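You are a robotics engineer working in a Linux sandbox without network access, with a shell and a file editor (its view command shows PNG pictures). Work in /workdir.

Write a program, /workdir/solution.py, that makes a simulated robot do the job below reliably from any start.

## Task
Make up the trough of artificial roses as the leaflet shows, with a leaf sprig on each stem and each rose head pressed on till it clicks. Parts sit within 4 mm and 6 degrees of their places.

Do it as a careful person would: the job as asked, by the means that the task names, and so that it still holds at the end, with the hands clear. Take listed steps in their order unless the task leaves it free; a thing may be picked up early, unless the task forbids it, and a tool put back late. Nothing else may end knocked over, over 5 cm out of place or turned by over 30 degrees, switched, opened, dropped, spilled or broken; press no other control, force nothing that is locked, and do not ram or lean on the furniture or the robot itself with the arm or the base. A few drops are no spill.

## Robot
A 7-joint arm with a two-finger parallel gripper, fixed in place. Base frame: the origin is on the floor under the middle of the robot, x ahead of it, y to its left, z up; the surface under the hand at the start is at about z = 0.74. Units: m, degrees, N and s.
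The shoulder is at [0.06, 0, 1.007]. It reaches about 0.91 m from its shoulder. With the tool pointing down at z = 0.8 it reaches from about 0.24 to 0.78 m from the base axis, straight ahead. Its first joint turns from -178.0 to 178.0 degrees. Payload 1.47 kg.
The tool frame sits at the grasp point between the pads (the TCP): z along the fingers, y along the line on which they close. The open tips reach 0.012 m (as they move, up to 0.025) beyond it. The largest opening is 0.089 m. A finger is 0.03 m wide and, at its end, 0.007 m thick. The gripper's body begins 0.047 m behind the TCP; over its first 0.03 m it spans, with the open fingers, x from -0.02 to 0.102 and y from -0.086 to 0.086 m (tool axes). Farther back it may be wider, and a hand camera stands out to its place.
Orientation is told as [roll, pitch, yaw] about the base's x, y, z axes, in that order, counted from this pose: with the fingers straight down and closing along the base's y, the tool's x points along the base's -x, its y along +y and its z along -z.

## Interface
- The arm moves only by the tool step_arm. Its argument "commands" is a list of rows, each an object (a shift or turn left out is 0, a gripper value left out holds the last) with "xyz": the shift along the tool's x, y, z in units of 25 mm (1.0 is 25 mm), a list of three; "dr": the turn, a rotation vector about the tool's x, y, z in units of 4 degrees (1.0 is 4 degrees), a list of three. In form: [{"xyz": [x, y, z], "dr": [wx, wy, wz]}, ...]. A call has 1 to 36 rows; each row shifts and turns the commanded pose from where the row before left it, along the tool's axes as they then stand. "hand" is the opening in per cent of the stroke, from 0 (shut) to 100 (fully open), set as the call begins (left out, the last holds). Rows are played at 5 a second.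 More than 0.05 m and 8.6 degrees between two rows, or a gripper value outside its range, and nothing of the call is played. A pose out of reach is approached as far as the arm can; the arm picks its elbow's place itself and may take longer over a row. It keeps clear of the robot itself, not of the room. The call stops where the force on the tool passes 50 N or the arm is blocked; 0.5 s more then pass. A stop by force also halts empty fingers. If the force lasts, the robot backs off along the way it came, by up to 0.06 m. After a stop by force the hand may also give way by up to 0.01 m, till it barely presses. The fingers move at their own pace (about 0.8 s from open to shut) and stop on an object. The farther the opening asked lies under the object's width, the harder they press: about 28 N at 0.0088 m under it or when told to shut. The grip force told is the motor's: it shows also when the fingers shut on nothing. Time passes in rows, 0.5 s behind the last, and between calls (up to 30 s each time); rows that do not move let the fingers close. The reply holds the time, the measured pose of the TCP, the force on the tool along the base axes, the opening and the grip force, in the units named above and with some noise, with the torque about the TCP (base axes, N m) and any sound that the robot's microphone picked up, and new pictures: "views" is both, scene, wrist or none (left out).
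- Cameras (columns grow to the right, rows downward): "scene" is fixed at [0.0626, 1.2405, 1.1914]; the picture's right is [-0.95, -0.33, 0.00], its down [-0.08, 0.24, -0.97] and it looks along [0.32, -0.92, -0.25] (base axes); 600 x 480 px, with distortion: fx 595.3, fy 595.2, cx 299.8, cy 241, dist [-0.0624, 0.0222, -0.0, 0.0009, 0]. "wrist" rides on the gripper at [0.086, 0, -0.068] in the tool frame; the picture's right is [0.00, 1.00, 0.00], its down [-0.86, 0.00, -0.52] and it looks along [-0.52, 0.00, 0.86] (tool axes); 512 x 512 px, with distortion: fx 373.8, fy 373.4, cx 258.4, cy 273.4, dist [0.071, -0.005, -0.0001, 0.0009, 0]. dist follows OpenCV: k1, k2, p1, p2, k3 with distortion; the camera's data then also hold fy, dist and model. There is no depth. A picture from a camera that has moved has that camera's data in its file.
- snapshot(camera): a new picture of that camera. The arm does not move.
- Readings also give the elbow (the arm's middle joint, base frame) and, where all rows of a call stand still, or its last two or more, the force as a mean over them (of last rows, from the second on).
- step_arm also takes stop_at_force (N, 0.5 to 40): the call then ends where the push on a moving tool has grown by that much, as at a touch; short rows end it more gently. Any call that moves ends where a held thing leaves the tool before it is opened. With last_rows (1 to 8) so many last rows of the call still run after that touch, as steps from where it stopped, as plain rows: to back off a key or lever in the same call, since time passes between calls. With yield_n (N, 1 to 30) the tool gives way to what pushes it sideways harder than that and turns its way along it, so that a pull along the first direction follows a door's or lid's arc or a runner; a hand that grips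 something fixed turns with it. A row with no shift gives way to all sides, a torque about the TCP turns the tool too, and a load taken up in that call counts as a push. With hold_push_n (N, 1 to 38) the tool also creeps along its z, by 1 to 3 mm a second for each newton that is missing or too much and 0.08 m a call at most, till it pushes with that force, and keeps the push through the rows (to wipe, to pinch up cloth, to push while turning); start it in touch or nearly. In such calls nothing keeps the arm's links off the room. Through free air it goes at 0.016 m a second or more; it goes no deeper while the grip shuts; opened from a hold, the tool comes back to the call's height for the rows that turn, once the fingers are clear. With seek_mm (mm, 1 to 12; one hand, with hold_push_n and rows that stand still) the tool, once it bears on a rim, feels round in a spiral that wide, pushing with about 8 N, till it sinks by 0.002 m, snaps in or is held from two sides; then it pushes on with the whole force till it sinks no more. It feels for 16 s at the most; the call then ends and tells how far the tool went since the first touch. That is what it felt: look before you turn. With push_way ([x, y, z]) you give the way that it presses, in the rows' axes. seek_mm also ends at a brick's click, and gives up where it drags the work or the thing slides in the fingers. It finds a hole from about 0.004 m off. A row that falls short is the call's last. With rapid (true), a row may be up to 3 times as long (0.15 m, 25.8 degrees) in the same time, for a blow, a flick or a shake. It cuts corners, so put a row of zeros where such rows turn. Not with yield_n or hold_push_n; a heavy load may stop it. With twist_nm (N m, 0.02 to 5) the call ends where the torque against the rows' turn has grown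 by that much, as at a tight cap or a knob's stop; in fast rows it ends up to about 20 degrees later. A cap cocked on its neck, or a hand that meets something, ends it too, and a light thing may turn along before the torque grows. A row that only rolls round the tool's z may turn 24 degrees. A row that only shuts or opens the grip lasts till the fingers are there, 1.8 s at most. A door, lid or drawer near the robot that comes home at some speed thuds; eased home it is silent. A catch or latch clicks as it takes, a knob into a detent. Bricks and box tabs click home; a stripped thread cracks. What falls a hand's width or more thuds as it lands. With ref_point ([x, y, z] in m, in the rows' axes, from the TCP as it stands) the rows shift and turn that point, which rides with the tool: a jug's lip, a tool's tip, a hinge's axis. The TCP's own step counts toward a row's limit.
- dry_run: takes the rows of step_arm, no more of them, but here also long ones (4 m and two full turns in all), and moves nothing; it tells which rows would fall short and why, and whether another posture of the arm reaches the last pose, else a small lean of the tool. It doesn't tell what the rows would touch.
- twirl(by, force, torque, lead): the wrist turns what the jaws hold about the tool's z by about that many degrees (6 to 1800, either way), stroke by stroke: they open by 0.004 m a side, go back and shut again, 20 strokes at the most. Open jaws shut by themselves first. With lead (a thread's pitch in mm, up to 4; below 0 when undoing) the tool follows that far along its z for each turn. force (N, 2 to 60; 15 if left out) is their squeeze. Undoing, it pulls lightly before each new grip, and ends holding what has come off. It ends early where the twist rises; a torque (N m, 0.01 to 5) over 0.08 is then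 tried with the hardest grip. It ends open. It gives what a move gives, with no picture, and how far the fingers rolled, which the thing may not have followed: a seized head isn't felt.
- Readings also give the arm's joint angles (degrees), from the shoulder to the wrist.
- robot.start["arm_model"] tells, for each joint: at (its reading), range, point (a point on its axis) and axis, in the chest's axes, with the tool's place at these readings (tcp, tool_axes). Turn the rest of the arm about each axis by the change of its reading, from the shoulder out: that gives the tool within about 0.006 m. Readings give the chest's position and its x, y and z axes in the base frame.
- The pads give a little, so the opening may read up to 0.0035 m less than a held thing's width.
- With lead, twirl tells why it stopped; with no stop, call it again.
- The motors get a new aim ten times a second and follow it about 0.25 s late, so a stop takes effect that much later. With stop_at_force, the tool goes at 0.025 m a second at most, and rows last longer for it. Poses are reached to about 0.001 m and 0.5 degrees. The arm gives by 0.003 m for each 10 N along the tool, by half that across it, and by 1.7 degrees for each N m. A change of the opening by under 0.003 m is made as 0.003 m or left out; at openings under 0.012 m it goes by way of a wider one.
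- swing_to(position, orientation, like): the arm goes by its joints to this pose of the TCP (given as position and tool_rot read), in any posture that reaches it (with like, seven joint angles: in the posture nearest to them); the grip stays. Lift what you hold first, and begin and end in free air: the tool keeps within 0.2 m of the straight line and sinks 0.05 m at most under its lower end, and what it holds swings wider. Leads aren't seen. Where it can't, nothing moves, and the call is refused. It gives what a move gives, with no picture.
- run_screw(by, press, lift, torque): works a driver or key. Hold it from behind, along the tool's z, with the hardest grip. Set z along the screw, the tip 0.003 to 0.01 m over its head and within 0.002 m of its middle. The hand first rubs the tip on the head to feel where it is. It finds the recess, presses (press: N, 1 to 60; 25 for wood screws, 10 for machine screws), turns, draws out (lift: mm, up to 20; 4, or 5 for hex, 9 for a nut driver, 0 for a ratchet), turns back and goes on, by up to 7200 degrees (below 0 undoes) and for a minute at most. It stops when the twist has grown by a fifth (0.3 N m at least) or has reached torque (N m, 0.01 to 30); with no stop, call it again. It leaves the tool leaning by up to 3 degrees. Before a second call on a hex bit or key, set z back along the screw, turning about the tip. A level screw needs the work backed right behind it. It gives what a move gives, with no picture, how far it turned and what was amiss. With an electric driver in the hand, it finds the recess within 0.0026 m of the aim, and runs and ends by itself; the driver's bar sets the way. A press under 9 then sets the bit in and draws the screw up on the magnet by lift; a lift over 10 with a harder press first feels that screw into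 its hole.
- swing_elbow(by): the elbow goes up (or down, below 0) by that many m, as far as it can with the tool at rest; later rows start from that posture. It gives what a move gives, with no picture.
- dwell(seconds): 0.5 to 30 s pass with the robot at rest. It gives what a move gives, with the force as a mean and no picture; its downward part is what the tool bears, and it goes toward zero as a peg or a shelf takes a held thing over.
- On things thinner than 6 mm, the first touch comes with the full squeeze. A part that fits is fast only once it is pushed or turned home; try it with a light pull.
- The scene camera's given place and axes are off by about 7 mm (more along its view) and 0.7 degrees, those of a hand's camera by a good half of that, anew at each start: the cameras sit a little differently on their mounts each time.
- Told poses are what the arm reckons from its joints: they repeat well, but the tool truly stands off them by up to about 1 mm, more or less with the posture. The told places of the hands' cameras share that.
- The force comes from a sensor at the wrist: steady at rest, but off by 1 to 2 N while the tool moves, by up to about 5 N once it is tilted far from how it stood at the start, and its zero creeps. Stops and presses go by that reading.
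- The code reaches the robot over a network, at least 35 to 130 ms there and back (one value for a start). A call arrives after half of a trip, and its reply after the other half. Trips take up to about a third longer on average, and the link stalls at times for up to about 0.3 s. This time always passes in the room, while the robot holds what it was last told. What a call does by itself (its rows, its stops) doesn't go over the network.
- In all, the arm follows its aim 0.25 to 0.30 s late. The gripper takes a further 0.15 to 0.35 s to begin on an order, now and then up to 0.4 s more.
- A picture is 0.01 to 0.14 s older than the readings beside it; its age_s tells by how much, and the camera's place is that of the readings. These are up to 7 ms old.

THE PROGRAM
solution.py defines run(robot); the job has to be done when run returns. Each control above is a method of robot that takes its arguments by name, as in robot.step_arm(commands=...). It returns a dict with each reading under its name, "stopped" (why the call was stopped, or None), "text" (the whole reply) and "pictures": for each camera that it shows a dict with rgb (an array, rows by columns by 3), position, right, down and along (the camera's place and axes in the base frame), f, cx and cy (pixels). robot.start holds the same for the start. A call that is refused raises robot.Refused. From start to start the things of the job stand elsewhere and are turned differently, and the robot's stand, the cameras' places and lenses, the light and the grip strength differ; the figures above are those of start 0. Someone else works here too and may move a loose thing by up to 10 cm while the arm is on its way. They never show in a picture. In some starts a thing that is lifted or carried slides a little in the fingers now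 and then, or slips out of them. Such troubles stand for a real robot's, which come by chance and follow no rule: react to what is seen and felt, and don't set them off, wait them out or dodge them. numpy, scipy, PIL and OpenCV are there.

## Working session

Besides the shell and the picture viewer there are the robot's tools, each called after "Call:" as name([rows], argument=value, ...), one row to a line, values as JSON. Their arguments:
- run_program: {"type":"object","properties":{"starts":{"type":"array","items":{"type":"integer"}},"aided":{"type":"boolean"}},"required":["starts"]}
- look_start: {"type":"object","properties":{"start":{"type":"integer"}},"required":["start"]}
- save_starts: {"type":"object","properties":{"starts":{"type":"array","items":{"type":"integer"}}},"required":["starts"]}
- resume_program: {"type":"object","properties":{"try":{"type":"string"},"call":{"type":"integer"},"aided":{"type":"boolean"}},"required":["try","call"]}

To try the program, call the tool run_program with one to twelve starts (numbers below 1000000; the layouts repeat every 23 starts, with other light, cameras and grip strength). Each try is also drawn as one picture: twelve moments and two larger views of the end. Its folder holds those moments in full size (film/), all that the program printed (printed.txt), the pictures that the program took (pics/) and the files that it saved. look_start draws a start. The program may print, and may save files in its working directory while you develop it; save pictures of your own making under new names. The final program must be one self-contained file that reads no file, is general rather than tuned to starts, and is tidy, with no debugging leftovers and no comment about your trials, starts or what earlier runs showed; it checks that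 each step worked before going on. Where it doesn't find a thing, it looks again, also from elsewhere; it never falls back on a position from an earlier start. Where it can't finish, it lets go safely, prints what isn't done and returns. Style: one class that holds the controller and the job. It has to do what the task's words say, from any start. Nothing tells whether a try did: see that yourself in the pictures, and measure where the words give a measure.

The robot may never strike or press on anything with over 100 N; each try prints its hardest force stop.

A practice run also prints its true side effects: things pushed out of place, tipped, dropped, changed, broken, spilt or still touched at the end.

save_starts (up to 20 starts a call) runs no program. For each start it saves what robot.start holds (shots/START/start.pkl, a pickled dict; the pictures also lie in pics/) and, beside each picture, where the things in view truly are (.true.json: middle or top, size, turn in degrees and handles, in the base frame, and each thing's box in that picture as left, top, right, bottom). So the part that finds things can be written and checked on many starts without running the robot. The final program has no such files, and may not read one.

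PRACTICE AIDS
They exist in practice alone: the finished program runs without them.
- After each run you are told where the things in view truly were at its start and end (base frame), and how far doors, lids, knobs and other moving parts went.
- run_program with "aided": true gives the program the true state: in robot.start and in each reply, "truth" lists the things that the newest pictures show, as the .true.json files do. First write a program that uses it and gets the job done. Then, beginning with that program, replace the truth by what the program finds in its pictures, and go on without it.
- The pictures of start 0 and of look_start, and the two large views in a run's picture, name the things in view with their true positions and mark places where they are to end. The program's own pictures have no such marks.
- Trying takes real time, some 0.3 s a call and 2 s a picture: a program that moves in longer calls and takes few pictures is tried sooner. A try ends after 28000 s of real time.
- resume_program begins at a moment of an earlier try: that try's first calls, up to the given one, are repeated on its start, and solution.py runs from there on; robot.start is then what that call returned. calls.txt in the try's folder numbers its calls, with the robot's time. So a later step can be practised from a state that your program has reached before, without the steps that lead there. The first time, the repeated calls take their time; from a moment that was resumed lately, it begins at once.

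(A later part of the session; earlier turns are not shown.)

```bash
cd /workdir/dev; cat src/80_job.py
```

```text
    # ---------------------------------------------------------------- taking a part

    def hemmed_in(self, kind, socket):
        """A loose part that would be much harder to get at once this place of the trough is filled, or None."""
        seat = self.goal_for(kind, socket).frames[0]
        near = [part for part in self.loose if part.kind != "stem" and gap(part.frame, seat)[0] < 0.3]
        self.placed.append(moved(new_part(kind, LEAFLET[kind][socket], seat), seat, socket=socket))
        later = [self.ease_of(part) for part in near]
        self.placed.pop()
        return next((part for part, cost in zip(near, later) if cost > 9 and self.ease_of(part) < cost - 4), None)

    def choose(self, kind, socket):
        """The plan for the loose part that is easiest to bring to that socket, if need be by way of the table.

        A part that would get hemmed in goes first: to the socket if it suits, else to a free place.
        """
        variant = LEAFLET[kind][socket]
        wanted = sum(other == variant and not self.part_at(kind, k) for k, other in enumerate(LEAFLET[kind]))
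        parts = [part for part in self.loose if (part.kind, part.variant) == (kind, variant)]
        parts = sorted(parts, key=lambda part: -part.borne)[:wanted]
        if not parts:
            raise RuntimeError(f"no {variant} {kind} is in sight")
        urgent = None if self.setbacks or self.detours > 1 else self.hemmed_in(kind, socket)
        if urgent:
            suits = (urgent.kind, urgent.variant) == (kind, variant)
            plan = self.plan(urgent, self.goal_for(kind, socket)) if suits else None
            plan = plan or self.plan(urgent, self.resting_places(urgent))
            if plan:
                return plan
        plans = [plan for plan in (self.plan(part, self.goal_for(kind, socket)) for part in parts) if plan]
        if min([plan.cost for plan in plans] + [np.inf]) > 10 + 20 * self.detours:
            plans += [plan for plan in (self.plan(part, self.resting_places(part)) for part in parts) if plan]
        if not plans and self.scenery is not self.sure_scenery:
            # Shadows leave low specks in the map; the fingers feel their way in, so these may be risked.
            self.scenery = self.sure_scenery
            return self.choose(kind, socket)
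        if not plans:
            raise RuntimeError(f"the {variant} {kind} can't be gripped where it lies")
        return min(plans, key=lambda plan: plan.cost)

    def examine(self, part, views):
        """Sets the part's pose from close views. Returns False if it proves to be another part or to lie otherwise."""
        flip = pose(at=UP * part.length) @ pose(turn([1, 0, 0], 180))
        guesses = [moved(part, part.frame)]
        if part.kind == "stem" and part.socket is None:
            guesses += [new_part("stem", variant, part.frame, part.floor)
                        for variant in STEM_LENGTHS if variant != part.variant]
        if part.kind != "head" and part.floor == TABLE:
            guesses += [moved(guess, guess.frame @ flip) for guess in guesses]
        if part.kind == "head" and part.socket is None:
            guesses += filter(None, [self.head_about(views, middle(part))])
        best = self.best_of(guesses, views, 0.03)
        if best.borne < (0.45 if part.socket is not None else 0.55 if self.setbacks else 0.66):
            raise RuntimeError(f"the {part.name} is no longer where it was")
        if part.kind == "head" and part.socket is None:
            best = new_part("head", self.colour_of(best, views) or part.variant, best.frame, borne=best.borne)
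        same = best.name == part.name and gap(best.frame, part.frame)[1] < 15
        vars(part).update(vars(best))
        return same

    def reach_for(self, plan):
        """Brings the open hand before the plan's part and looks closely. Returns whether the plan still stands."""
        part, before = plan.part, plan.part.frame
        self.watch()
        self.grip(OPENINGS[part.kind])
        self.travel(drawn_back(part.frame @ plan.grip), plan.q)
        same = self.examine(part, self.look_around(apply(part.frame @ plan.grip, 0.02 * UP)))
        confirmed = part is self.examined and np.all(np.less(gap(before, part.frame), (0.004, 5)))
        self.examined = part
        return same and (confirmed or np.isfinite(self.pick_costs(part, plan.grip[None])[0][0]))

    def still_there(self, part):
        """Whether the part shows between the open fingers as it should."""
        seen = moved(part, part.frame)
        borne = self.fit(seen, [self.look()], (0.002, 0.002, 0.001, 0.01, 0.01, 0.05))
        return borne > 0.4 and np.linalg.norm(middle(seen) - middle(part)) < 0.004

    def take(self, plan):
        """Goes in and shuts the fingers on the plan's part."""
        part, target = plan.part, plan.part.frame @ plan.grip
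        self.watch()
        self.return_to(drawn_back(target))
        self.way_out = self.aim
        close = drawn_back(target, 0.012)
        stopped = self.play(between(self.aim, close, 10) + between(close, target, 7), stop_at_force=5)
        if stopped and gap(self.tool, target)[0] > 0.0025:
            raise RuntimeError(f"something is in the fingers' way to the {part.name}")
        if part.kind != "stem" and part.socket is None and not self.still_there(part):
            raise RuntimeError(f"the {part.name} has moved away from the fingers")
        self.grip(0)
        if abs(self.width - WIDTHS[part.kind]) > 0.002 + 0.06 * WIDTHS[part.kind]:
            raise RuntimeError(f"the fingers did not close on the {part.name}")
        own = inverse(self.tool) @ part.frame
        height = inverse(own)[2, 3]
        squared = axes(own[:3, 2] * [1, 0, 1], own[:3, 0] if part.kind == "sprig" else np.cross(own[:3, 2], [0, 1, 0]))
        frame = pose(squared, apply(own, height * UP) * [1, 0, 1] - squared[:, 2] * height)
        self.held = moved(part, frame, floor=-1.0, socket=None, gripped=frame, first_seen=None, misses=0)
        self.loose = [other for other in self.loose if other is not part]
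        self.placed = [other for other in self.placed if other is not part]
        if part.kind == "head":
            self.feel_held([self.look()])

    def fit_held(self, views):
        """Sets where the held part sits between the fingers, from these views in the tool's frame."""
        held = self.held
        anchor = pose(axes(held.gripped[:3, 2], held.frame[:3, 0]), held.gripped[:3, 3])
        pinch = apply(anchor, UP * apply(inverse(anchor), 0.012 * UP)[2])
        pivot = pose(axes(anchor[:3, 2], np.cross([0, 1, 0], anchor[:3, 2])), pinch)
        spread, freedom, slides = SLIDES[held.kind]
        just_gripped = held.kind == "head" and held.first_seen is None
        guesses = []
        for slide in (0,) if just_gripped else (0, *slides):
            there = nudged(pivot, np.eye(6)[freedom] * slide)
            guess = moved(held, there @ inverse(pivot) @ anchor)
            guess.borne = self.fit(guess, views, spread, there, (0.006, 0.004, 0.003, 0.002, 0.0012, 0.0012))
            guesses.append(guess)
        guesses[0].evidence += 4 * len(views)
        best = max(guesses, key=lambda guess: guess.evidence)
        if best.borne > 0.35:
            held.frame, held.borne = self.slid_head(middle(best)) if held.kind == "head" else best.frame, best.borne

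    def slid_head(self, seen):
        """The held head's frame, by how far from its place at the grip its middle is seen now.

        No head's petals match the model closely, so only the shift across the line of sight counts, and the head is
        taken to have slid along the fingers.
        """
        if self.held.first_seen is None:
            self.held.first_seen = seen
        across = np.cross(self.held.first_seen - self.mount[:3, 3], [0, 1, 0])
        return shifted(self.held.gripped, UP * ((seen - self.held.first_seen) @ across) / across[2])

    def collar_shift(self, views):
        """How far along the held stem its collar clearly shows from where it should; 0 if it does not."""
        stem = self.held
        found = [(5 * len(views), 0.0)]
        for by in np.arange(-0.03, 0.013, 0.003):
            collar = moved(stem, stem.frame @ pose(at=UP * by), pieces=stem.pieces[1:])
            self.fit(collar, views, (0.0003, 0.0003, 0.002, 0.001, 0.001, 0.001), reaches=(0.002, 0.0012, 0.0008))
            shift = apply(inverse(stem.frame), collar.frame[:3, 3])[2]
            found.append((collar.evidence, shift) if abs(shift) > 0.003 else (collar.evidence + 4 * len(views), 0.0))
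        return max(found)[1]

    def feel_held(self, views):
        """Follows the held part as it slides in the fingers."""
        views = [view.in_hand for view in views]
        self.fit_held(views)
        for _ in range(3 if self.held.kind == "stem" else 0):
            shift = self.collar_shift(views)
            if not shift:
                break
            self.held.gripped = self.held.gripped @ pose(at=UP * shift)
            self.fit_held(views)

    def fetch(self, kind, socket):
        """Picks up a part for that socket; one that lies awkwardly is first set down another way."""
        plan = self.choose(kind, socket)
        if self.reach_for(plan):
            self.take(plan)
            self.line(shifted(self.aim, self.lift_of(plan.part)), 0.006)
            self.way_out = None
            self.feel_held([self.look()])
            if plan.goal.socket is None:
                self.set_down()

    # ---------------------------------------------------------------- putting a part somewhere

    def part_at(self, kind, socket):
        return next((part for part in self.placed if (part.kind, part.socket) == (kind, socket)), None)

    def goal_for(self, kind, socket):
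        """Where a part of this kind is to end at that socket: a frame and a cost for each turn about its axis.

        A sprig that goes on with its leaves astray has to be turned afterwards.
        """
        stem = self.part_at("stem", socket) if kind != "stem" else None
        if stem:
            foot = apply(stem.frame, UP * (stem.length - DEPTHS[kind]))
            seat = pose(axes(stem.frame[:3, 2], self.trough[:3, 1]), foot)
        else:
            seat = pose(self.trough[:3, :3], self.sockets_of(self.trough)[socket] - UP * DEPTHS[kind])
        frames, costs = (spun(seat, 30), 10.0 * (np.arange(12) % 6 > 0)) if kind == "sprig" else (spun(seat), 0.0)
        return Bag(frames=frames, costs=costs, rise=DEPTHS[kind] + HOVER, stem=stem, socket=socket)

    def resting_places(self, part):
        """A goal on free table where the part can be set down, to be taken up again by another grip."""
        self.watch(part)
        centre = bearing(self.trough[:3, 3] - self.shoulder)
        radii, asides = np.meshgrid(np.arange(0.36, 0.69, 0.02), np.arange(-50, 51, 2))
        spots = np.array([(self.shoulder + r * level(centre + a)) * [1, 1, 0] for r, a in zip(radii.flat, asides.flat)])
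        others = spatial.cKDTree(self.obstacles.data[:, :2])
        span, girth, pitches, rolls = {"stem": (part.length / 2, 0.005, (90,), ()),
                                       "sprig": (0.0, 0.043, (0, 30, 50), (20, 58, 75, 116)),
                                       "head": (0.0, 0.03, (0, LYING, 85, 100, 110, 125, 180), ())}[part.kind]
        tilts = {(axis, side * tilt) for axis, angles in enumerate((rolls, pitches))
                 for tilt in angles for side in (1, -1)}
        points = np.vstack([points for _, points in part.pieces]) - UP * part.length / 2
        frames, costs = [], []
        for yaw in range(0, 360, 30):
            line = spots[:, None] + np.linspace(-span, span, 9)[:, None] * level(yaw)
            room = np.minimum(others.query(line[..., :2])[0], self.inland(line) - 0.035).min(1) - girth
            worth = np.where(room > 0.005, 60 * np.minimum(room, 0.05) - 5 * np.abs(radii.ravel() - 0.48), -np.inf)
            for _ in range(4):
                k = worth.argmax()
                for axis, tilt in tilts:
                    rot = turn(UP, yaw) @ turn(np.eye(3)[axis], tilt)
                    height = TABLE + 0.001 - np.min(points @ rot[2])
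                    frames.append(pose(rot, spots[k] + UP * height) @ pose(at=-UP * part.length / 2))
                    costs.append(6 + abs(tilt) / 12 - worth[k] + self.random.uniform(0, 2 * self.detours))
                worth[np.linalg.norm(spots - spots[k], axis=1) < 0.07] = -np.inf
        return Bag(frames=np.array(frames), costs=np.array(costs), rise=HOVER, stem=None, socket=None)

    def carry_to(self, goal):
        """Brings the held part over the goal. Returns the number of the goal's frame that suits the grip, or None."""
        self.watch(goal.stem)
        costs, q = self.place_costs(self.held, inverse(self.held.frame), goal)
        k = np.argmin(costs + np.abs(q[:, 6] - self.q[6]) / 200)
        if np.isinf(costs[k]):
            return None
        self.watch()
        self.travel(shifted(goal.frames[k], UP * goal.rise) @ inverse(self.held.frame), q[k])
        return k

    def let_go(self):
        """Opens the fingers and draws them back. Returns the part as it was left."""
        part, self.held = moved(self.held, self.tool @ self.held.frame, floor=TABLE), None
        self.way_out = drawn_back(self.aim)
        self.grip(OPENINGS[part.kind])
        self.line(self.way_out, 0.01)
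        self.way_out = None
        return part

    def set_down(self):
        """Puts the held part on a free place of the table, where the next survey will find it."""
        goal = self.resting_places(self.held)
        k = self.carry_to(goal)
        if k is None:
            # The fingertips may reach lower than the part; then they touch down first.
            goal.frames[:, 2, 3] += 0.012
            k = self.carry_to(goal)
        if k is None:
            raise RuntimeError(f"the {self.held.name} can't be set down")
        self.feel_held([self.look()])
        self.way_out, rest = self.aim, goal.frames[k] @ inverse(self.held.frame)
        if not self.play(between(self.aim, rest, 12) + between(rest, shifted(rest, -0.024 * UP), 24), stop_at_force=3):
            raise RuntimeError(f"the {self.held.name} finds nothing to rest on")
        self.loose.append(self.let_go())
        self.stale, self.detours = True, self.detours + 1

    def refit_stem(self, stem, views):
        """Sets how the stem leans in its socket. Returns how well the views bear it out."""
        socket = self.sockets_of(self.trough)[stem.socket]
        stem.frame = pose(stem.frame[:3, :3], socket - stem.frame[:3, 2] * DEPTHS["stem"])
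        spread = (0.0005, 0.0005, 0.0003, 0.015, 0.015, 0.001)
        return self.fit(stem, views, spread, pose(at=socket), (0.005, 0.003, 0.002, 0.0012, 0.0012))

    def held_from(self, seat):
        """Where the held part's foot is, in the seat's frame."""
        return apply(inverse(seat) @ self.tool, self.held.frame[:3, 3])

    def slide_down(self, seat, height):
        """Lowers the held part from this height along the seat's axis till it bears. Returns the height left."""
        sinks = np.r_[np.arange(0.001, 0.0125, 0.001), np.arange(0.015, height - 0.004, 0.004)]
        sinks = np.r_[sinks[sinks < height - 0.0045], height + np.arange(-0.004, 0.0065, 0.001)]
        self.play([shifted(self.aim, -sink * seat[:3, 2]) for sink in sinks], stop_at_force=3)
        return self.held_from(seat)[2]

    def thread(self, seat, socket):
        """Gets the held part into or onto its seat, feeling round for the hole. Returns whether it went."""
        held, depth = self.held, DEPTHS[self.held.kind]
        over = lambda height, aside=0.0: shifted(seat, aside + seat[:3, 2] * (depth + height)) @ inverse(held.frame)
        self.watch()
        self.return_to(over(HOVER))
        self.way_out = self.aim
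        sideways = self.aim[:3, 1]
        stride, narrow, most = SEARCHES[held.kind]
        steps = sorted(((x, y) for x in range(-5, 6) for y in range(-2, 3)),
                       key=lambda step: np.hypot(step[0], narrow * step[1]))
        for x, y in [steps[0], *steps[1 + held.misses:][:4]]:
            aside = stride * x * np.cross(sideways, seat[:3, 2]) + 0.0018 * y * sideways
            self.feel_held([self.look()])
            self.settle(over(0.006, aside))
            sunk = -0.005 < self.slide_down(seat, depth + 0.006) < most
            if sunk and (held.kind != "head" or self.press_held(socket, shifted(seat, aside))):
                held.frame = shifted(held.frame, -aside @ self.tool[:3, :3])
                return True
            self.line(shifted(self.tool, seat[:3, 2] * (depth + 0.01 - self.held_from(seat)[2])), 0.006)
        held.misses += 4
        if held.misses % 24 == 0:
            raise RuntimeError(f"the {held.name} does not go on")
        return False

    def press(self, socket):
        """Pushes the head down its stem till it clicks. Returns the hardest push, or 0 if the head is forced aside."""
        stem = self.part_at("stem", socket).frame[:3, :3]
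        self.clicked, before, touch, push = False, self.force, self.tool[:3, 3], 0.0
        for _ in range(24):
            off, force = (self.tool[:3, 3] - touch) @ stem, (self.force - before) @ stem
            push = max(push, force[2])
            if self.clicked or push > FIRM_PUSH or off[2] < -0.008:
                break
            if np.hypot(*force[:2]) > 3.5:
                return 0.0
            self.play([shifted(self.aim, stem @ [-0.6 * off[0], -0.6 * off[1], -0.0013])])
        if self.clicked:
            self.fastened.add(socket)
        return push

    def press_held(self, socket, seat):
        """Presses the held head on. Returns whether it clicked, or at least bore a straight push on its seat."""
        push = self.press(socket)
        if self.clicked:
            return True
        self.feel_held([self.look()])
        return push > FIRM_PUSH / 2 and np.linalg.norm(self.held_from(seat) * [1, 1, 0.6]) < 0.005

    def leave(self, seat, socket):
        """Sets the held part straight over its socket, lets go and looks how it sits."""
        kind = self.held.kind
        foot = apply(self.tool, self.held.frame[:3, 3]) + 0.0003 * UP
        if kind == "head":
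            foot[:2] = self.sockets_of(self.trough)[socket, :2]
        straight = pose(axes(seat[:3, 2] if kind == "sprig" else UP, seat[:3, 0]), foot) @ inverse(self.held.frame)
        self.play(between(self.aim, straight, int(gap(self.aim, straight)[1] / 3) + 2))
        part = self.let_go()
        part.socket, part.floor = socket, FOAM
        self.placed.append(part)
        self.watch()
        if not self.confirm(part, self.look_around(apply(part.frame, UP * max(part.length - 0.03, 0.01)))):
            self.placed.pop()
            raise RuntimeError(f"the {part.name} is not to be seen at its place")

    def place(self, socket):
        """Fits the held part at that socket, or sets it down, to be gripped anew, if it does not go with this grip."""
        kind = self.held.kind
        goal = self.goal_for(kind, socket)
        k = self.carry_to(goal) if self.held.misses < (48 if kind == "stem" else 12) else None
        if k is None:
            self.set_down()
            return
        views = self.look_around(apply(goal.frames[k], UP * DEPTHS[kind]))
        looks_down = self.tool[2, 2] < -0.7
        if not self.fit_trough(views) and looks_down and not goal.stem:
            raise RuntimeError("the trough is no longer where it was")
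        if goal.stem and self.refit_stem(goal.stem, views) < 0.35:
            raise RuntimeError("the stem is no longer where it was")
        self.feel_held(views[-2:])
        seat = self.goal_for(kind, socket).frames[k]
        if self.thread(seat, socket):
            self.leave(seat, socket)

    # ---------------------------------------------------------------- checking and mending

    def confirm(self, part, views):
        """Sets a placed part's pose from the views, if they show it."""
        seen = moved(part, part.frame)
        seen.borne = self.fit(seen, views, (0.003, 0.003, 0.005, 0.03, 0.03, 0.15))
        if seen.borne > 0.45:
            part.frame, part.borne = seen.frame, seen.borne
        return seen.borne > 0.45

    def in_place(self, part):
        """Whether a placed part is down on its seat and, if it is a sprig, has its leaves across the trough."""
        seat = self.goal_for(part.kind, part.socket).frames[0]
        turned = abs(wrap(bearing(part.frame[:3, 0]) - bearing(seat[:3, 0]), 180)) if part.kind == "sprig" else 0.0
        allowed = 4.5 if self.part_at("head", part.socket) else 2.5
        return abs(part.frame[2, 3] - seat[2, 3]) < 0.0045 and turned < allowed

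    def done(self, kind, socket):
        """Whether a part of this kind sits at that socket as the leaflet shows."""
        part = self.part_at(kind, socket)
        return part is not None and (socket in self.fastened if kind == "head" else self.in_place(part))

    def find_seated(self, views, kind, socket):
        """Counts this place of the trough as taken if a part shows there, however it got there, and else as free."""
        self.placed = [part for part in self.placed if (part.kind, part.socket) != (kind, socket)]
        seat = self.goal_for(kind, socket).frames[0]
        part = self.best_of([new_part(kind, LEAFLET[kind][socket], seat @ pose(turn(UP, a)), FOAM)
                             for a in range(0, 180, 15 if kind == "sprig" else 180)], views, 0)
        if part.borne > 0.58 and gap(part.frame, seat)[0] < 0.008:
            part.socket = socket
            self.placed.append(part)

    def push_on(self, head):
        """Presses a head that sits loose on its stem home with the shut fingertips."""
        tip = self.knuckle(0.0)[1] + 0.061
        tools = spun(pose(TOOL_DOWN, apply(head.frame, UP * (head.length + tip + HOVER))))
        self.watch()
        costs, q = self.judge(tools, [-UP * HOVER / 2], 0.0)
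        if np.isinf(costs.min()):
            raise RuntimeError(f"the {head.name} can't be reached from above")
        self.grip(0)
        above = tools[costs.argmin()]
        self.travel(above, q[costs.argmin()])
        self.play(between(self.aim, shifted(above, -UP * (HOVER + 0.008)), 25), stop_at_force=3)
        firm = self.press(head.socket) > FIRM_PUSH
        self.line(above, 0.006)
        self.grip(OPENINGS["head"])
        if firm and self.confirm(head, self.look_around(middle(head))) and self.in_place(head):
            self.fastened.add(head.socket)
        if head.socket not in self.fastened:
            raise RuntimeError(f"the {head.name} does not click")

    def mend(self, part):
        """Brings a placed part home: a head by a push, another part by taking hold of it once more."""
        if part.kind == "head":
            self.push_on(part)
            return
        goal = self.goal_for(part.kind, part.socket)
        goal.rise = 0.0
        if part.kind == "sprig":
            yaw = bearing(part.frame[:3, 0]) - bearing(goal.frames[0][:3, 0])
            goal.frames, goal.costs = goal.frames[:1] @ pose(turn(UP, yaw - np.clip(wrap(yaw, 180), -35, 35))), 0.0
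        plan = self.plan(part, goal)
        if plan is None:
            raise RuntimeError(f"the {part.name} can't be gripped where it sits")
        if self.reach_for(plan) and not self.done(part.kind, part.socket):
            self.take(plan)
            seat = min(goal.frames, key=lambda frame: gap(frame, self.tool @ self.held.frame)[1])
            self.slide_down(seat, max(self.held_from(seat)[2], 0.004))
            self.leave(seat, part.socket)

    def lean_of(self, head):
        """How far a placed head is from standing right over its socket."""
        return np.linalg.norm((middle(head) - self.sockets_of(self.trough)[head.socket])[:2])

    def straighten(self, socket):
        """Takes hold of a rose that leans in its socket, by its head, and sets it upright."""
        head, goal = self.part_at("head", socket), self.goal_for("head", socket)
        goal.rise = 0.0
        plan = self.plan(head, goal)
        if plan and plan.cost < 8 and self.reach_for(plan) and self.lean_of(head) > MOST_LEAN:
            self.take(plan)
            self.leave(goal.frames[0], socket)

    def review(self):
        """Looks the trough over from above, which leaves the hand clear of it."""
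        views = self.look_at_trough()
        for part in self.placed:
            if part.kind != "stem":
                self.confirm(part, views)

    # ---------------------------------------------------------------- the job

    def back_off(self):
        """After a setback: takes the hand out of whatever it was in."""
        way_out, self.way_out = self.way_out, None
        if way_out is not None:
            if not self.held:
                self.grip(max(self.width + 0.006, self.opening))
            self.play(between(self.aim, way_out, int(gap(self.aim, way_out)[0] / 0.008) + 2))

    def attempt(self, step, *arguments):
        """Takes a step of the job. Returns False after a setback, which calls for a new survey."""
        try:
            self.back_off()
            step(*arguments)
            return True
        except self.robot.Refused as refusal:
            trouble, self.aim = f"a move was refused: {refusal}", self.tool
        except (RuntimeError, ValueError, LookupError, cv2.error) as setback:
            trouble = str(setback)
        print(f"setback: {trouble}")
        self.setbacks.append(trouble)
        self.stale = True
        return False

    def take_stock(self, kind, socket):
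        """Finds all things anew; if parts are missing, it looks a second time, from other places."""
        needed = Counter((kind, variant) for kind in LEAFLET for variant in LEAFLET[kind])
        for again in (False, True):
            views = self.survey()
            if not self.part_at(NEXT[kind], socket):
                self.find_seated(views, kind, socket)
            self.map_out(views, self.loose if again else ())
            if not needed - Counter((part.kind, part.variant) for part in self.loose + self.placed):
                break

    def advance(self, kind, socket):
        """Does whatever comes next for this place of the trough."""
        if self.stale:
            if self.held:
                self.follow_trough(self.look_at_trough())
            else:
                self.take_stock(kind, socket)
            self.stale = False
        elif self.held and (self.held.kind, self.held.variant) == (kind, LEAFLET[kind][socket]):
            self.place(socket)
        elif self.held:
            self.set_down()
        elif self.part_at(kind, socket):
            self.mend(self.part_at(kind, socket))
        else:
            self.fetch(kind, socket)

    def put_away(self):
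        """Lowers the held part till it bears on something, and lets go."""
        drop = apply(self.tool, self.balls_of(self.held)[:, :3])[:, 2].min() - TABLE
        self.play(between(self.aim, shifted(self.aim, -UP * drop), int(abs(drop) / 0.005) + 1), stop_at_force=3)
        self.let_go()
        self.stale = True

    def fill(self, kind, socket):
        """Gets a part of this kind to sit at that socket; gives up, hand empty, when setbacks pile up or recur."""
        self.setbacks, self.detours = [], 0
        for _ in range(50):
            if self.done(kind, socket) or len(self.setbacks) + self.detours > 8 or 3 in Counter(self.setbacks).values():
                break
            self.attempt(self.advance, kind, socket)
        for step in (self.set_down, self.put_away):
            if self.held:
                self.attempt(step)

    def finish(self):
        """Looks the work over and straightens the roses that lean; ends with the hand clear."""
        reviewed = self.attempt(self.review)
        heads = [part for part in self.placed if part.kind == "head" and part.socket in self.fastened]
        leaning = [head.socket for head in heads if self.lean_of(head) > MOST_LEAN]
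        for socket in leaning:
            self.attempt(self.straighten, socket)
        if leaning or not reviewed:
            self.attempt(self.review)

    def run(self):
        steps = [(kind, socket) for kind in LEAFLET for socket in (0, 4, 1, 3, 2)]
        self.attempt(self.line, shifted(self.aim, UP * max(0.0, 1.12 - self.aim[2, 3])))
        for _ in range(2):
            for kind, socket in steps:
                if kind == "stem" or self.part_at("stem" if kind == "sprig" else "sprig", socket):
                    self.fill(kind, socket)
            if self.trough is not None:
                self.finish()
            if all(self.done(*step) for step in steps):
                print("the trough is made up")
                return
        for kind, socket in steps:
            if not self.done(kind, socket):
                print(f"not done: the {LEAFLET[kind][socket]} {kind} at socket {socket + 1}")


def run(robot):
    RoseTrough(robot).run()
```

```bash
cd /workdir/dev; for s in 83 79; do echo == $s; awk '/REVIEW/{f=1} f' ../runs/028_start$s/log.txt | grep -E 'REVIEW|CHECK|MEND|STRAIGHT' | cut -c1-130 | head -52; done; echo; for s in 74 75; do awk '/REVIEW/{f=1} f' ../runs/028_start$s/log.txt | grep -E 'CHECK' | cut -c1-130; done
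```

```text
== 83
803 943s REVIEW
816 955s CHECK True leaf sprig 0 b0.60 off [0.0 -1.0 0.1] err[-0.4 0.4 -0.1] tilt0.2/0 yaw-0.2 yawoff 0.5
816 955s CHECK True leaf sprig 4 b0.76 off [-0.7 -0.2 0.4] err[0.2 0.1 0.2] tilt0.3/0 yaw-0.3 yawoff 1.4
816 955s CHECK True leaf sprig 1 b0.60 off [-0.4 -0.2 0.4] err[-0.0 0.1 0.3] tilt0.3/0 yaw0.0 yawoff 0.7
816 955s CHECK True leaf sprig 3 b0.60 off [-0.8 -0.3 0.4] err[-0.0 0.6 0.2] tilt0.3/0 yaw0.4 yawoff 1.1
816 955s CHECK True leaf sprig 2 b0.83 off [-0.3 0.7 0.5] err[-0.5 0.3 0.4] tilt0.2/0 yaw0.4 yawoff 2.0
816 955s CHECK True white head 0 b0.75 off [0.8 -1.1 3.3] err[0.2 0.9 3.2] tilt0.7/0 
816 955s CHECK True white head 4 b0.74 off [-1.0 -0.3 3.1] err[-0.1 -0.2 2.8] tilt0.6/0 
816 955s CHECK True pink head 1 b0.94 off [-0.0 -0.5 2.5] err[0.5 0.2 2.4] tilt1.0/0 
816 955s CHECK True pink head 3 b0.89 off [-0.4 -0.5 2.2] err[0.4 -0.1 2.0] tilt1.5/0 
816 955s CHECK True purple head 2 b0.89 off [-0.1 0.0 1.4] err[0.1 -0.0 1.2] tilt0.8/0 
816 955s STRAIGHTEN 0 1.4
840 985s CHECK True white head 0 b0.88 off [0.4 0.4 2.0] err[-0.1 0.7 1.8] tilt0.7/0 
840 985s STRAIGHTEN 4 1.0
862 1014s CHECK True white head 4 b0.86 off [-0.0 1.6 3.3] err[-0.5 1.9 3.1] tilt0.1/0 
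862 1014s STRAIGHTEN 1 0.5
886 1044s CHECK True pink head 1 b0.95 off [1.2 -0.1 1.6] err[0.1 1.3 1.5] tilt0.3/0 
886 1044s STRAIGHTEN 3 0.6
909 1072s CHECK True pink head 3 b0.96 off [0.7 0.7 1.9] err[0.5 1.3 1.7] tilt0.2/0 
909 1072s STRAIGHTEN 2 0.1
932 1101s CHECK True purple head 2 b0.96 off [2.1 0.3 1.7] err[-0.4 0.3 1.5] tilt0.9/1 
932 1101s REVIEW
945 1113s CHECK False leaf sprig 0 b0.60 off [0.0 -1.0 0.1] err[0.6 -0.6 -0.1] tilt0.2/0 yaw-46.2 yawoff 0.5
945 1113s CHECK False leaf sprig 4 b0.76 off [-0.7 -0.2 0.4] err[-0.8 0.1 0.2] tilt0.3/0 yaw-69.3 yawoff 1.4
945 1113s CHECK False leaf sprig 1 b0.60 off [-0.4 -0.2 0.4] err[-0.0 0.1 0.3] tilt0.3/0 yaw-58.0 yawoff 0.7
945 1113s CHECK False leaf sprig 3 b0.60 off [-0.8 -0.3 0.4] err[-1.0 -0.4 0.2] tilt0.3/0 yaw-60.6 yawoff 1.1
945 1113s CHECK False leaf sprig 2 b0.83 off [-0.3 0.7 0.5] err[-1.5 0.3 0.4] tilt0.2/1 yaw-61.6 yawoff 2.0
945 1113s CHECK True white head 0 b0.72 off [1.1 -0.6 3.5] err[1.0 0.3 3.4] tilt1.1/0 
945 1113s CHECK True white head 4 b0.74 off [-0.3 0.0 2.7] err[-0.7 -0.5 2.5] tilt0.2/0 
945 1113s CHECK True pink head 1 b0.98 off [0.5 -0.4 2.6] err[0.8 0.6 2.5] tilt0.6/0 
945 1113s CHECK True pink head 3 b0.90 off [-0.1 -0.5 1.8] err[-0.3 -0.0 1.6] tilt1.1/0 
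945 1113s CHECK True purple head 2 b0.92 off [1.8 -0.5 1.4] err[-0.2 -0.4 1.3] tilt1.1/1 
== 79
766 960s REVIEW
778 970s CHECK True leaf sprig 0 b0.77 off [-0.2 0.1 -0.4] err[-0.1 -0.0 -0.7] tilt0.1/0 yaw-0.4 yawoff 0.4
778 970s CHECK True leaf sprig 4 b0.70 off [0.8 -0.1 -0.3] err[0.5 0.6 -0.6] tilt0.5/0 yaw0.3 yawoff 1.1
778 970s CHECK True leaf sprig 1 b0.64 off [-0.6 -0.2 0.7] err[0.4 0.2 0.4] tilt0.6/0 yaw-0.4 yawoff 0.4
778 970s CHECK True leaf sprig 3 b0.68 off [1.9 0.1 1.2] err[0.3 -0.2 0.9] tilt0.9/1 yaw-0.1 yawoff -0.3
778 970s CHECK True leaf sprig 2 b0.88 off [-0.5 -0.3 1.2] err[0.4 0.2 0.9] tilt0.7/0 yaw-0.2 yawoff 0.6
778 970s CHECK True white head 0 b0.64 off [0.4 -0.2 1.8] err[0.1 0.5 1.5] tilt0.7/0 
778 970s CHECK True white head 4 b0.79 off [-0.4 -0.2 2.2] err[-0.4 1.5 1.9] tilt0.8/0 
778 970s CHECK True pink head 1 b0.90 off [0.0 -0.1 1.6] err[-0.2 0.8 1.2] tilt0.4/0 
778 970s CHECK True pink head 3 b0.94 off [2.6 0.5 1.1] err[1.0 0.6 0.8] tilt0.8/1 
778 970s CHECK True purple head 2 b0.96 off [-0.2 -1.1 1.0] err[0.1 0.4 0.7] tilt0.3/0 
778 970s STRAIGHTEN 0 0.4
800 998s CHECK True white head 0 b0.87 off [0.6 1.1 2.0] err[1.3 1.1 1.6] tilt0.2/0 
800 998s STRAIGHTEN 4 0.4
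824 1026s CHECK True white head 4 b0.92 off [0.3 0.6 1.6] err[0.7 0.4 1.3] tilt0.6/0 
824 1026s STRAIGHTEN 1 0.1
848 1053s CHECK True pink head 1 b0.96 off [0.3 0.5 1.4] err[0.5 1.0 1.0] tilt0.3/0 
848 1053s STRAIGHTEN 3 2.6
871 1078s CHECK True pink head 3 b0.97 off [1.9 -0.3 1.5] err[1.0 0.6 1.2] tilt0.7/1 
871 1078s STRAIGHTEN 2 1.1
894 1103s CHECK True purple head 2 b0.95 off [1.1 0.6 1.0] err[1.1 0.6 0.7] tilt0.1/0 
894 1103s REVIEW
906 1114s CHECK False leaf sprig 0 b0.77 off [-0.2 0.1 -0.4] err[-0.1 1.0 -0.7] tilt0.1/0 yaw46.6 yawoff 0.4
906 1114s CHECK False leaf sprig 4 b0.70 off [0.8 -0.1 -0.3] err[1.5 0.6 -0.6] tilt0.5/0 yaw41.3 yawoff 1.1
906 1114s CHECK True leaf sprig 1 b0.64 off [-0.1 -0.2 0.7] err[0.8 -0.1 0.4] tilt0.8/0 yaw0.3 yawoff -30.8
906 1114s CHECK True leaf sprig 3 b0.71 off [1.8 0.2 1.0] err[0.3 -0.1 0.7] tilt1.0/1 yaw0.1 yawoff -29.0
906 1114s CHECK True leaf sprig 2 b0.85 off [0.6 0.5 0.9] err[0.8 -0.1 0.6] tilt0.3/0 yaw-0.6 yawoff -11.8
906 1114s CHECK True white head 0 b0.67 off [-0.0 -0.9 1.2] err[-0.6 0.2 0.9] tilt0.2/0 
906 1114s CHECK True white head 4 b0.81 off [-0.1 -0.7 1.7] err[0.4 0.9 1.4] tilt0.5/0 
906 1114s CHECK True pink head 1 b0.94 off [0.3 -0.5 1.6] err[-0.3 0.3 1.3] tilt0.5/0 
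906 1114s CHECK True pink head 3 b0.97 off [3.0 0.5 1.1] err[1.1 0.3 0.8] tilt1.3/1 
906 1114s CHECK True purple head 2 b0.95 off [1.1 0.0 1.2] err[0.8 0.2 0.9] tilt0.2/0 
906 1114s MEND leaf sprig 1
927 1145s CHECK True leaf sprig 1 b0.90 off [0.5 -0.4 1.4] err[0.0 0.3 1.1] tilt0.5/0 yaw0.7 yawoff -0.4
927 1145s MEND leaf sprig 3
949 1174s CHECK True leaf sprig 3 b0.90 off [0.9 -0.6 1.2] err[0.1 0.1 0.9] tilt0.9/0 yaw0.4 yawoff 0.2
949 1174s MEND leaf sprig 2
972 1201s CHECK True leaf sprig 2 b0.93 off [1.4 1.3 1.0] err[-0.1 -0.2 0.7] tilt0.7/1 yaw0.1 yawoff -0.1
972 1201s REVIEW
985 1216s CHECK False leaf sprig 0 b0.77 off [-0.2 0.1 -0.4] err[-0.1 1.0 -0.7] tilt0.1/0 yaw46.6 yawoff 0.4
985 1216s CHECK False leaf sprig 4 b0.70 off [0.8 -0.1 -0.3] err[1.5 0.6 -0.6] tilt0.5/0 yaw41.3 yawoff 1.1
985 1216s CHECK True white head 0 b0.64 off [-0.0 -0.7 1.1] err[-0.5 0.3 0.8] tilt0.2/0 
985 1216s CHECK True white head 4 b0.78 off [0.2 -0.7 1.3] err[0.6 0.7 1.0] tilt0.5/0 
985 1216s CHECK True pink head 1 b0.92 off [0.5 -0.5 1.8] err[-0.1 0.2 1.5] tilt0.7/0 
985 1216s CHECK True pink head 3 b0.98 off [0.6 -0.5 1.9] err[-0.2 0.3 1.6] tilt1.6/0 
985 1216s CHECK True purple head 2 b0.95 off [2.4 2.5 1.2] err[0.4 -0.2 0.9] tilt0.3/1 
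985 1216s CHECK True leaf sprig 1 b0.64 off [-0.1 -0.6 0.7] err[0.5 0.6 0.4] tilt0.7/0 yaw0.3 yawoff -0.8
985 1216s CHECK True leaf sprig 3 b0.65 off [0.7 -0.3 1.0] err[0.2 0.4 0.7] tilt0.7/0 yaw0.7 yawoff 0.6
985 1216s CHECK True leaf sprig 2 b0.83 off [1.6 1.8 1.0] err[0.4 0.0 0.7] tilt1.0/1 yaw-0.1 yawoff -0.2
985 1216s STRAIGHTEN 0 0.7
1005 1244s CHECK True white head 0 b0.86 off [0.4 0.3 1.9] err[1.5 0.7 1.6] tilt0.4/0 
1005 1244s STRAIGHTEN 4 0.7

906 1128s CHECK True leaf sprig 0 b0.84 off [1.2 -0.4 0.8] err[-0.6 -0.9 1.0] tilt0.3/0 yaw0.5 yawoff 1.5
906 1128s CHECK True leaf sprig 4 b0.85 off [-0.4 -0.9 -0.0] err[-0.2 -0.2 0.1] tilt0.2/0 yaw0.2 yawoff 0.3
906 1128s CHECK True leaf sprig 1 b0.72 off [0.7 -0.9 0.7] err[-0.8 -0.3 0.8] tilt0.4/0 yaw-0.1 yawoff -0.1
906 1128s CHECK True leaf sprig 3 b0.69 off [1.5 -0.0 0.2] err[-0.7 -0.3 0.5] tilt0.8/0 yaw0.1 yawoff 0.1
906 1128s CHECK True leaf sprig 2 b0.91 off [0.3 -0.6 0.9] err[-0.4 -0.4 1.0] tilt0.3/0 yaw0.6 yawoff 0.6
906 1128s CHECK True white head 0 b0.73 off [1.3 -0.2 1.5] err[-0.3 -0.7 1.6] tilt0.8/0 
906 1128s CHECK True white head 4 b0.69 off [0.4 -0.3 0.9] err[-0.3 -0.2 1.1] tilt0.7/0 
906 1128s CHECK True pink head 1 b0.82 off [0.9 -0.2 1.5] err[-0.1 -1.0 1.6] tilt0.4/0 
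906 1128s CHECK True pink head 3 b0.89 off [1.5 0.3 1.1] err[0.6 -0.1 1.4] tilt0.3/0 
906 1128s CHECK True purple head 2 b0.93 off [-0.0 -1.2 1.5] err[0.0 -0.6 1.7] tilt0.5/0 
903 1098s CHECK True leaf sprig 0 b0.72 off [0.5 -0.4 0.9] err[-0.3 0.8 1.0] tilt0.4/0 yaw0.1 yawoff 2.1
903 1098s CHECK True leaf sprig 4 b0.53 off [0.1 1.0 0.8] err[-0.5 0.8 0.8] tilt1.1/0 yaw0.2 yawoff 1.2
903 1098s CHECK True leaf sprig 1 b0.70 off [-0.2 0.0 0.9] err[-0.5 0.9 0.9] tilt0.5/0 yaw-0.3 yawoff -0.3
903 1098s CHECK True leaf sprig 3 b0.53 off [-1.0 1.0 1.2] err[-0.1 0.6 1.1] tilt0.9/0 yaw0.0 yawoff 1.0
903 1098s CHECK True leaf sprig 2 b0.76 off [-0.1 -0.3 1.0] err[-0.5 0.1 1.0] tilt0.3/0 yaw-0.6 yawoff -1.6
903 1098s CHECK True white head 0 b0.66 off [-0.4 -0.4 0.5] err[-1.2 0.7 0.6] tilt0.9/0 
903 1098s CHECK True white head 4 b0.76 off [-0.6 0.8 3.5] err[0.2 1.4 3.4] tilt0.4/0 
903 1098s CHECK True pink head 1 b0.86 off [0.0 0.0 1.6] err[-0.5 0.7 1.6] tilt0.5/0 
903 1098s CHECK True pink head 3 b0.88 off [-0.6 0.6 2.8] err[-0.2 1.1 2.7] tilt0.6/0 
903 1098s CHECK True purple head 2 b0.95 off [-0.0 0.2 1.6] err[0.2 1.1 1.6] tilt1.5/0 
```

```bash
cd /workdir/dev; grep -n -A22 'def best_of' src/*.py | cut -d- -f3- | cut -c1-130; grep -n -A14 'def look_at_trough' src/*.py | cut -d- -f3-; cat st.py; python3 st.py 024 025 026 027 028 2>&1 | tail -30
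```

```text
src/65_find.py:27:    def best_of(self, guesses, views, favour=0.2):
        """The guess that the views bear out best once it is fitted to them, with some favour for the first."""
        for guess in guesses:
            spread = (0.01, 0.01, 0.01, 0.2, 0.2, 0.2)
            if guess.kind == "stem" and guess.floor > TABLE:
                spread = (0.01, 0.01, 0.0003, 0.05, 0.05, 0.01)
            elif guess.kind == "head" and abs(guess.frame[2, 2]) > 0.9:
                spread = (0.01, 0.01, 0.01, 0.02, 0.02, 0.01)
            guess.borne = self.fit(guess, views, spread)
        guesses[0].evidence += favour * abs(guesses[0].evidence)
        return max(guesses, key=lambda guess: guess.evidence)

    def stem_along(self, views, bar):
        way = bar[:3, 0] * np.sign(bar[2, 0] + 1e-9)
        if way[2] > 0.95:
            foot, floor = (SOCKET_FLOOR, FOAM) if self.over_trough(bar[:3, 3]) else (STAND_FLOOR, STAND_TOP)
            frame = pose(axes(way), bar[:3, 3] + way * (foot - bar[2, 3]) / way[2])
            guesses = [new_part("stem", variant, frame, floor) for variant in STEM_LENGTHS]
        else:
            line = bar[:3, 3] + np.arange(-100, 101)[:, None] * 0.002 * way
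            labels = ndimage.label(ndimage.uniform_filter1d(self.share(views, "plant", line), 7) > 0.3)[0]
            centre = line[labels == labels[100]].mean(0)
            guesses = [new_part("stem", variant, pose(axes(z), centre - z * length / 2))
src/75_look.py:26:    def look_at_trough(self):
        """Views of the trough from above."""
        self.watch()
        places = self.sockets_of(self.trough)[::2] - self.shoulder
        radii = np.clip(np.linalg.norm(places[:, :2], axis=1) + [[0.0], [-0.11]], [[0.44], [0.36]], [[0.74], [0.63]])
        stations = sorted(zip(radii.flat, [bearing(place) for place in places] * 2), reverse=True)
        return self.look_from([self.overhead(azimuth, radius) for radius, azimuth in stations])

    def follow_trough(self, views, calibrate=False):
        """Sets where the trough stands now, though it may have been moved."""
        found = self.find_trough(views)
        if found is not None:
            self.move_trough(found @ pose(turn(UP, 180 * (found[:3, 0] @ self.trough[:3, 0] < 0))))
        if not self.fit_trough(views, calibrate):
            raise RuntimeError("the trough is out of sight")
import re,glob,sys,numpy as np
from collections import defaultdict
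D=defaultdict(list)
for r in sys.argv[1:]:
  for f in sorted(glob.glob(f'/workdir/runs/{r}_*/log.txt')):
    kind=None; last=None
    for l in open(f):
        m=re.search(r'PLAN \w+ (\w+)',l)
        if m: kind=m[1]
        m=re.search(r'examine \d (\w+ \w+) b(\S+)',l)
        if m: D['exam '+(m[1] if 'head' in m[1] else m[1].split()[1])].append(float(m[2]))
        m=re.search(r'atgrasp b(\S+)',l)
        if m: D['atgrasp '+kind].append(float(m[1]))
        m=re.search(r' stem \d b(\S+)',l)
        if m: D['refit'].append(float(m[1]))
        m=re.search(r'CHECK (\w+) (\w+) (\w+) \d b(\S+)',l)
        if m and m[1]=='True': D['check '+m[3]].append(float(m[4]))
        m=re.search(r'slide short (\S+)',l)
        if m: D['short '+kind].append(float(m[1]))
        m=re.search(r'press (\w+) (\d+)',l)
        if m: D['press '+m[1]].append(float(m[2]))
        m=re.search(r'held b(\S+)',l)
        if m: D['held '+kind].append(float(m[1]))
for k,v in sorted(D.items()): v=np.sort(v); print(k,len(v),v[:5],np.median(v),v[-4:])
atgrasp head 160 [0.   0.49 0.62 0.63 0.64] 0.84 [1. 1. 1. 1.]
atgrasp sprig 155 [0.07 0.16 0.18 0.21 0.24] 0.98 [1. 1. 1. 1.]
check head 341 [0.57 0.6  0.64 0.64 0.65] 0.9 [0.99 0.99 0.99 1.  ]
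check sprig 322 [0.48 0.48 0.51 0.52 0.53] 0.87 [0.96 0.96 0.97 0.97]
check stem 150 [0.94 0.95 0.95 0.95 0.95] 0.99 [1. 1. 1. 1.]
exam pink head 84 [0.84 0.85 0.86 0.88 0.88] 0.96 [0.99 0.99 1.   1.  ]
exam purple head 34 [0.89 0.9  0.93 0.94 0.94] 0.97 [0.98 0.98 0.99 0.99]
exam sprig 164 [0.86 0.86 0.88 0.9  0.91] 0.99 [1. 1. 1. 1.]
exam stem 152 [0.92 0.92 0.92 0.92 0.93] 0.96 [1. 1. 1. 1.]
exam white head 70 [0.7  0.71 0.75 0.77 0.8 ] 0.89 [0.96 0.97 0.97 0.97]
held head 696 [0.43 0.43 0.44 0.47 0.48] 0.88 [1. 1. 1. 1.]
held sprig 452 [0.62 0.71 0.73 0.74 0.76] 0.94 [1. 1. 1. 1.]
held stem 471 [0.73 0.74 0.78 0.82 0.83] 0.99 [1. 1. 1. 1.]
press False 1 [19.] 19.0 [19.]
press True 149 [14. 14. 15. 15. 15.] 16.0 [18. 19. 19. 23.]
refit 457 [0.4  0.43 0.45 0.46 0.46] 0.97 [1. 1. 1. 1.]
short head 202 [0.8 0.8 0.8 1.1 1.1] 3.25 [23.2 23.5 23.5 23.5]
short sprig 152 [-0.3  0.   0.   0.1  0.1] 1.6 [ 3.1  3.2 59.6 61.2]
short stem 171 [-0.9 -0.7 -0.5 -0.4 -0.3] 0.5 [35.4 35.5 35.7 35.8]
```

```bash
cd /workdir/dev; cat replay.py; sed -n 1,40p t_held.py; ls ../runs/028_start83/*.pkl | tail -3; awk '/STRAIGHTEN 2 3.5/{f=1} f' ../runs/028_start79/log.txt | cut -c1-150 | head -12
```

```text
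import json,glob,os,pickle,numpy as np,cv2,time,sys
from rose import *
from data import save,overlay
class Fake:
    def __init__(s,start): s.start=start
    def snapshot(s,camera): return {'pictures':{'wrist':s.pic}}
def pics(run,a,b):
    """wrist pictures of the calls a..b (k-th file = k-th wrist snapshot)"""
    out=[]; files=sorted(glob.glob(f'/workdir/runs/{run}/pics/*_wrist.json'),key=lambda f:int(os.path.basename(f).split('_')[0]))[1:]
    calls=[int(l.split()[0]) for l in open(f'/workdir/runs/{run}/calls.txt') if 'snapshot' in l][1:]
    if len(calls)!=len(files): print('pics/calls',run,len(files),len(calls))
    for f,n in zip(files,calls):
        if a<=n<=b:
            d=json.load(open(f)); d['rgb']=cv2.imread(f[:-4]+'png')[:,:,::-1].copy(); d['n']=n; out.append(d)
    return out
def job(run):
    s=int(run.split('start')[1]); return RoseTrough(Fake(pickle.load(open(f'/workdir/shots/{s%23}/start.pkl','rb'))))
def views(j,run,a,b,width=.07):
    V=[]; j.width=width
    for p in pics(run,a,b):
        j.robot.pic=p; v=j.look(); v.n=p['n']; V.append(v)
    return V
def first(run,end,n=21):
    j=job(run); V=views(j,run,1,end); j.set_balance(V); j.trough=j.find_trough(V[-n-6:-6]); j.fit_trough(V,calibrate=True)
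    return j,[v for v in V if abs(v.told[2,3]-1.2)<.01][-n:]
def state(run,n,tag='*'):
    f=sorted(glob.glob(f'/workdir/runs/{run}/s{n:04d}_{tag}.pkl'))[-1]
    j=RoseTrough.__new__(RoseTrough); d=pickle.load(open(f,'rb')); V=d.pop('views',None); vars(j).update(d); j.setbacks=[]; j.detours=0; j.sure_scenery=getattr(j,"sure_scenery",j.scenery); j.watch()
    if V:
        for v in V: j.develop(v)
    return j,V
"""replays the head grips of aided runs; caches (job, held, views, logged errs)"""
import sys,re,glob,pickle,os,copy
from replay import *
def cases(runs):
    for run in runs:
        L=open(f'/workdir/runs/{run}/log.txt').read().split('\n'); cur=None
        for l in L:
            m=re.match(r'(\d+) \d+s PLAN (\w+) (\w+) socket (\w+) \[(.*?)\].*theta (\d+)',l)
            if m:
                if cur and cur.held: yield cur
                cur=Bag(run=run,n=int(m[1]),variant=m[2],at=np.array(m[5].split(),float),theta=int(m[6]),held=[],exam=None) if m[3]=='head' else None
            if not cur: continue
            m=re.match(r'(\d+) \d+s  examine (\d)',l)
            if m: cur.exam=(int(m[1]),int(m[2]))
            m=re.match(r'(\d+) \d+s  held b([\d.]+) w([\d.]+) g\d+ shift \[(.*?)\] ([\d.]+)deg err\[(.*?)\] tilt([\d.]+)/(\d+)',l)
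            if m and len(cur.held)<4: cur.held.append(Bag(n=int(m[1]),w=float(m[3])/1000,shift=np.array(m[4].split(),float),err=np.array(m[6].split(),float),tilt=float(m[7]),true=int(m[8])))
        if cur and cur.held: yield cur
def load(c):
    j,_=state(c.run,c.n,'choose'); j.robot=Fake(None); j.held=None
    part=min(j.loose,key=lambda p:np.linalg.norm(middle(p)-c.at)); V=views(j,c.run,c.n,c.exam[0],.054)[-c.exam[1]:]; j.examine(part,V)
    H=[]
    for k,h in enumerate(c.held):
        vs=views(j,c.run,h.n-5,h.n,h.w)[-(2 if k==2 else 1):]; H.append([v.in_hand for v in vs])
        if not k: j.tool=vs[0].told@inverse(j.mount)
    own=inverse(j.tool)@part.frame; height=inverse(own)[2,3]
    sq=axes(own[:3,2]*[1,0,1],np.cross(own[:3,2],[0,1,0])); frame=pose(sq,apply(own,height*UP)*[1,0,1]-sq[:,2]*height)
    return j,part,frame,H
def trial(j,part,frame,H,f):
    j.held=moved(part,frame,floor=-1.0,socket=None,gripped=frame,first_seen=None,misses=0); out=[]
    for vs in H: f(j,vs); out.append(j.held.frame.copy())
    return out
if __name__=='__main__':
    runs=sorted(os.path.basename(r) for r in glob.glob('/workdir/runs/02[2-5]_start*')); out=[]
    for c in cases(runs[int(sys.argv[1])::2]):
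        try: j,part,frame,H=load(c)
        except Exception as e: print(c.run,c.n,repr(e)); continue
        F=trial(j,part,frame,H,RoseTrough.fit_held); fs=j.held.first_seen
        truth=[apply(f,UP*.022)-h.err/1000 for f,h in zip(F,c.held)]
        d=1000*(fs[:3,3]-frame[:3,3]) if fs is not None else np.zeros(3)
        rep=max(np.abs(1000*(b[:3,3]-a[:3,3])-h.shift).max() for a,b,h in zip([frame]+F,F,c.held))
../runs/028_start83/s0653_choose.pkl
../runs/028_start83/s0704_choose.pkl
../runs/028_start83/s0752_choose.pkl
1076 1326s STRAIGHTEN 2 3.5
1085 1333s  examine 4 purple head b0.99 err[1.2 1.0 1.2] tilt0.5/1
1089 1340s  held b0.69 w42.4 g27 shift [0.0 0.0 0.0] 0.0deg err[1.5 0.1 -1.2] tilt0.6/1
1099 1350s CHECK True purple head 2 b0.99 off [1.5 0.6 1.2] err[1.4 0.3 0.9] tilt0.4/0 
1099 1350s REVIEW
1111 1362s CHECK False leaf sprig 0 b0.77 off [-0.2 0.1 -0.4] err[0.9 1.0 -0.7] tilt0.1/0 yaw89.6 yawoff 0.4
1111 1362s CHECK True leaf sprig 4 b0.72 off [0.7 0.0 -0.4] err[0.5 0.8 -0.7] tilt0.3/0 yaw0.1 yawoff 1.9
1111 1362s CHECK False leaf sprig 1 b0.64 off [-0.1 -0.6 0.7] err[1.5 1.6 0.4] tilt0.7/1 yaw31.3 yawoff -0.8
1111 1362s CHECK False leaf sprig 3 b0.65 off [0.7 -0.3 1.0] err[0.2 0.4 0.7] tilt0.7/0 yaw41.7 yawoff 0.6
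1111 1362s CHECK True leaf sprig 2 b0.85 off [0.8 0.1 1.1] err[0.6 0.5 0.8] tilt0.1/0 yaw0.4 yawoff -7.8
1111 1362s CHECK True white head 0 b0.70 off [-0.1 -1.2 1.6] err[0.2 0.1 1.3] tilt0.9/0 
1111 1362s CHECK True white head 4 b0.79 off [-0.4 -0.2 2.5] err[-0.5 1.6 2.1] tilt0.9/0 
```

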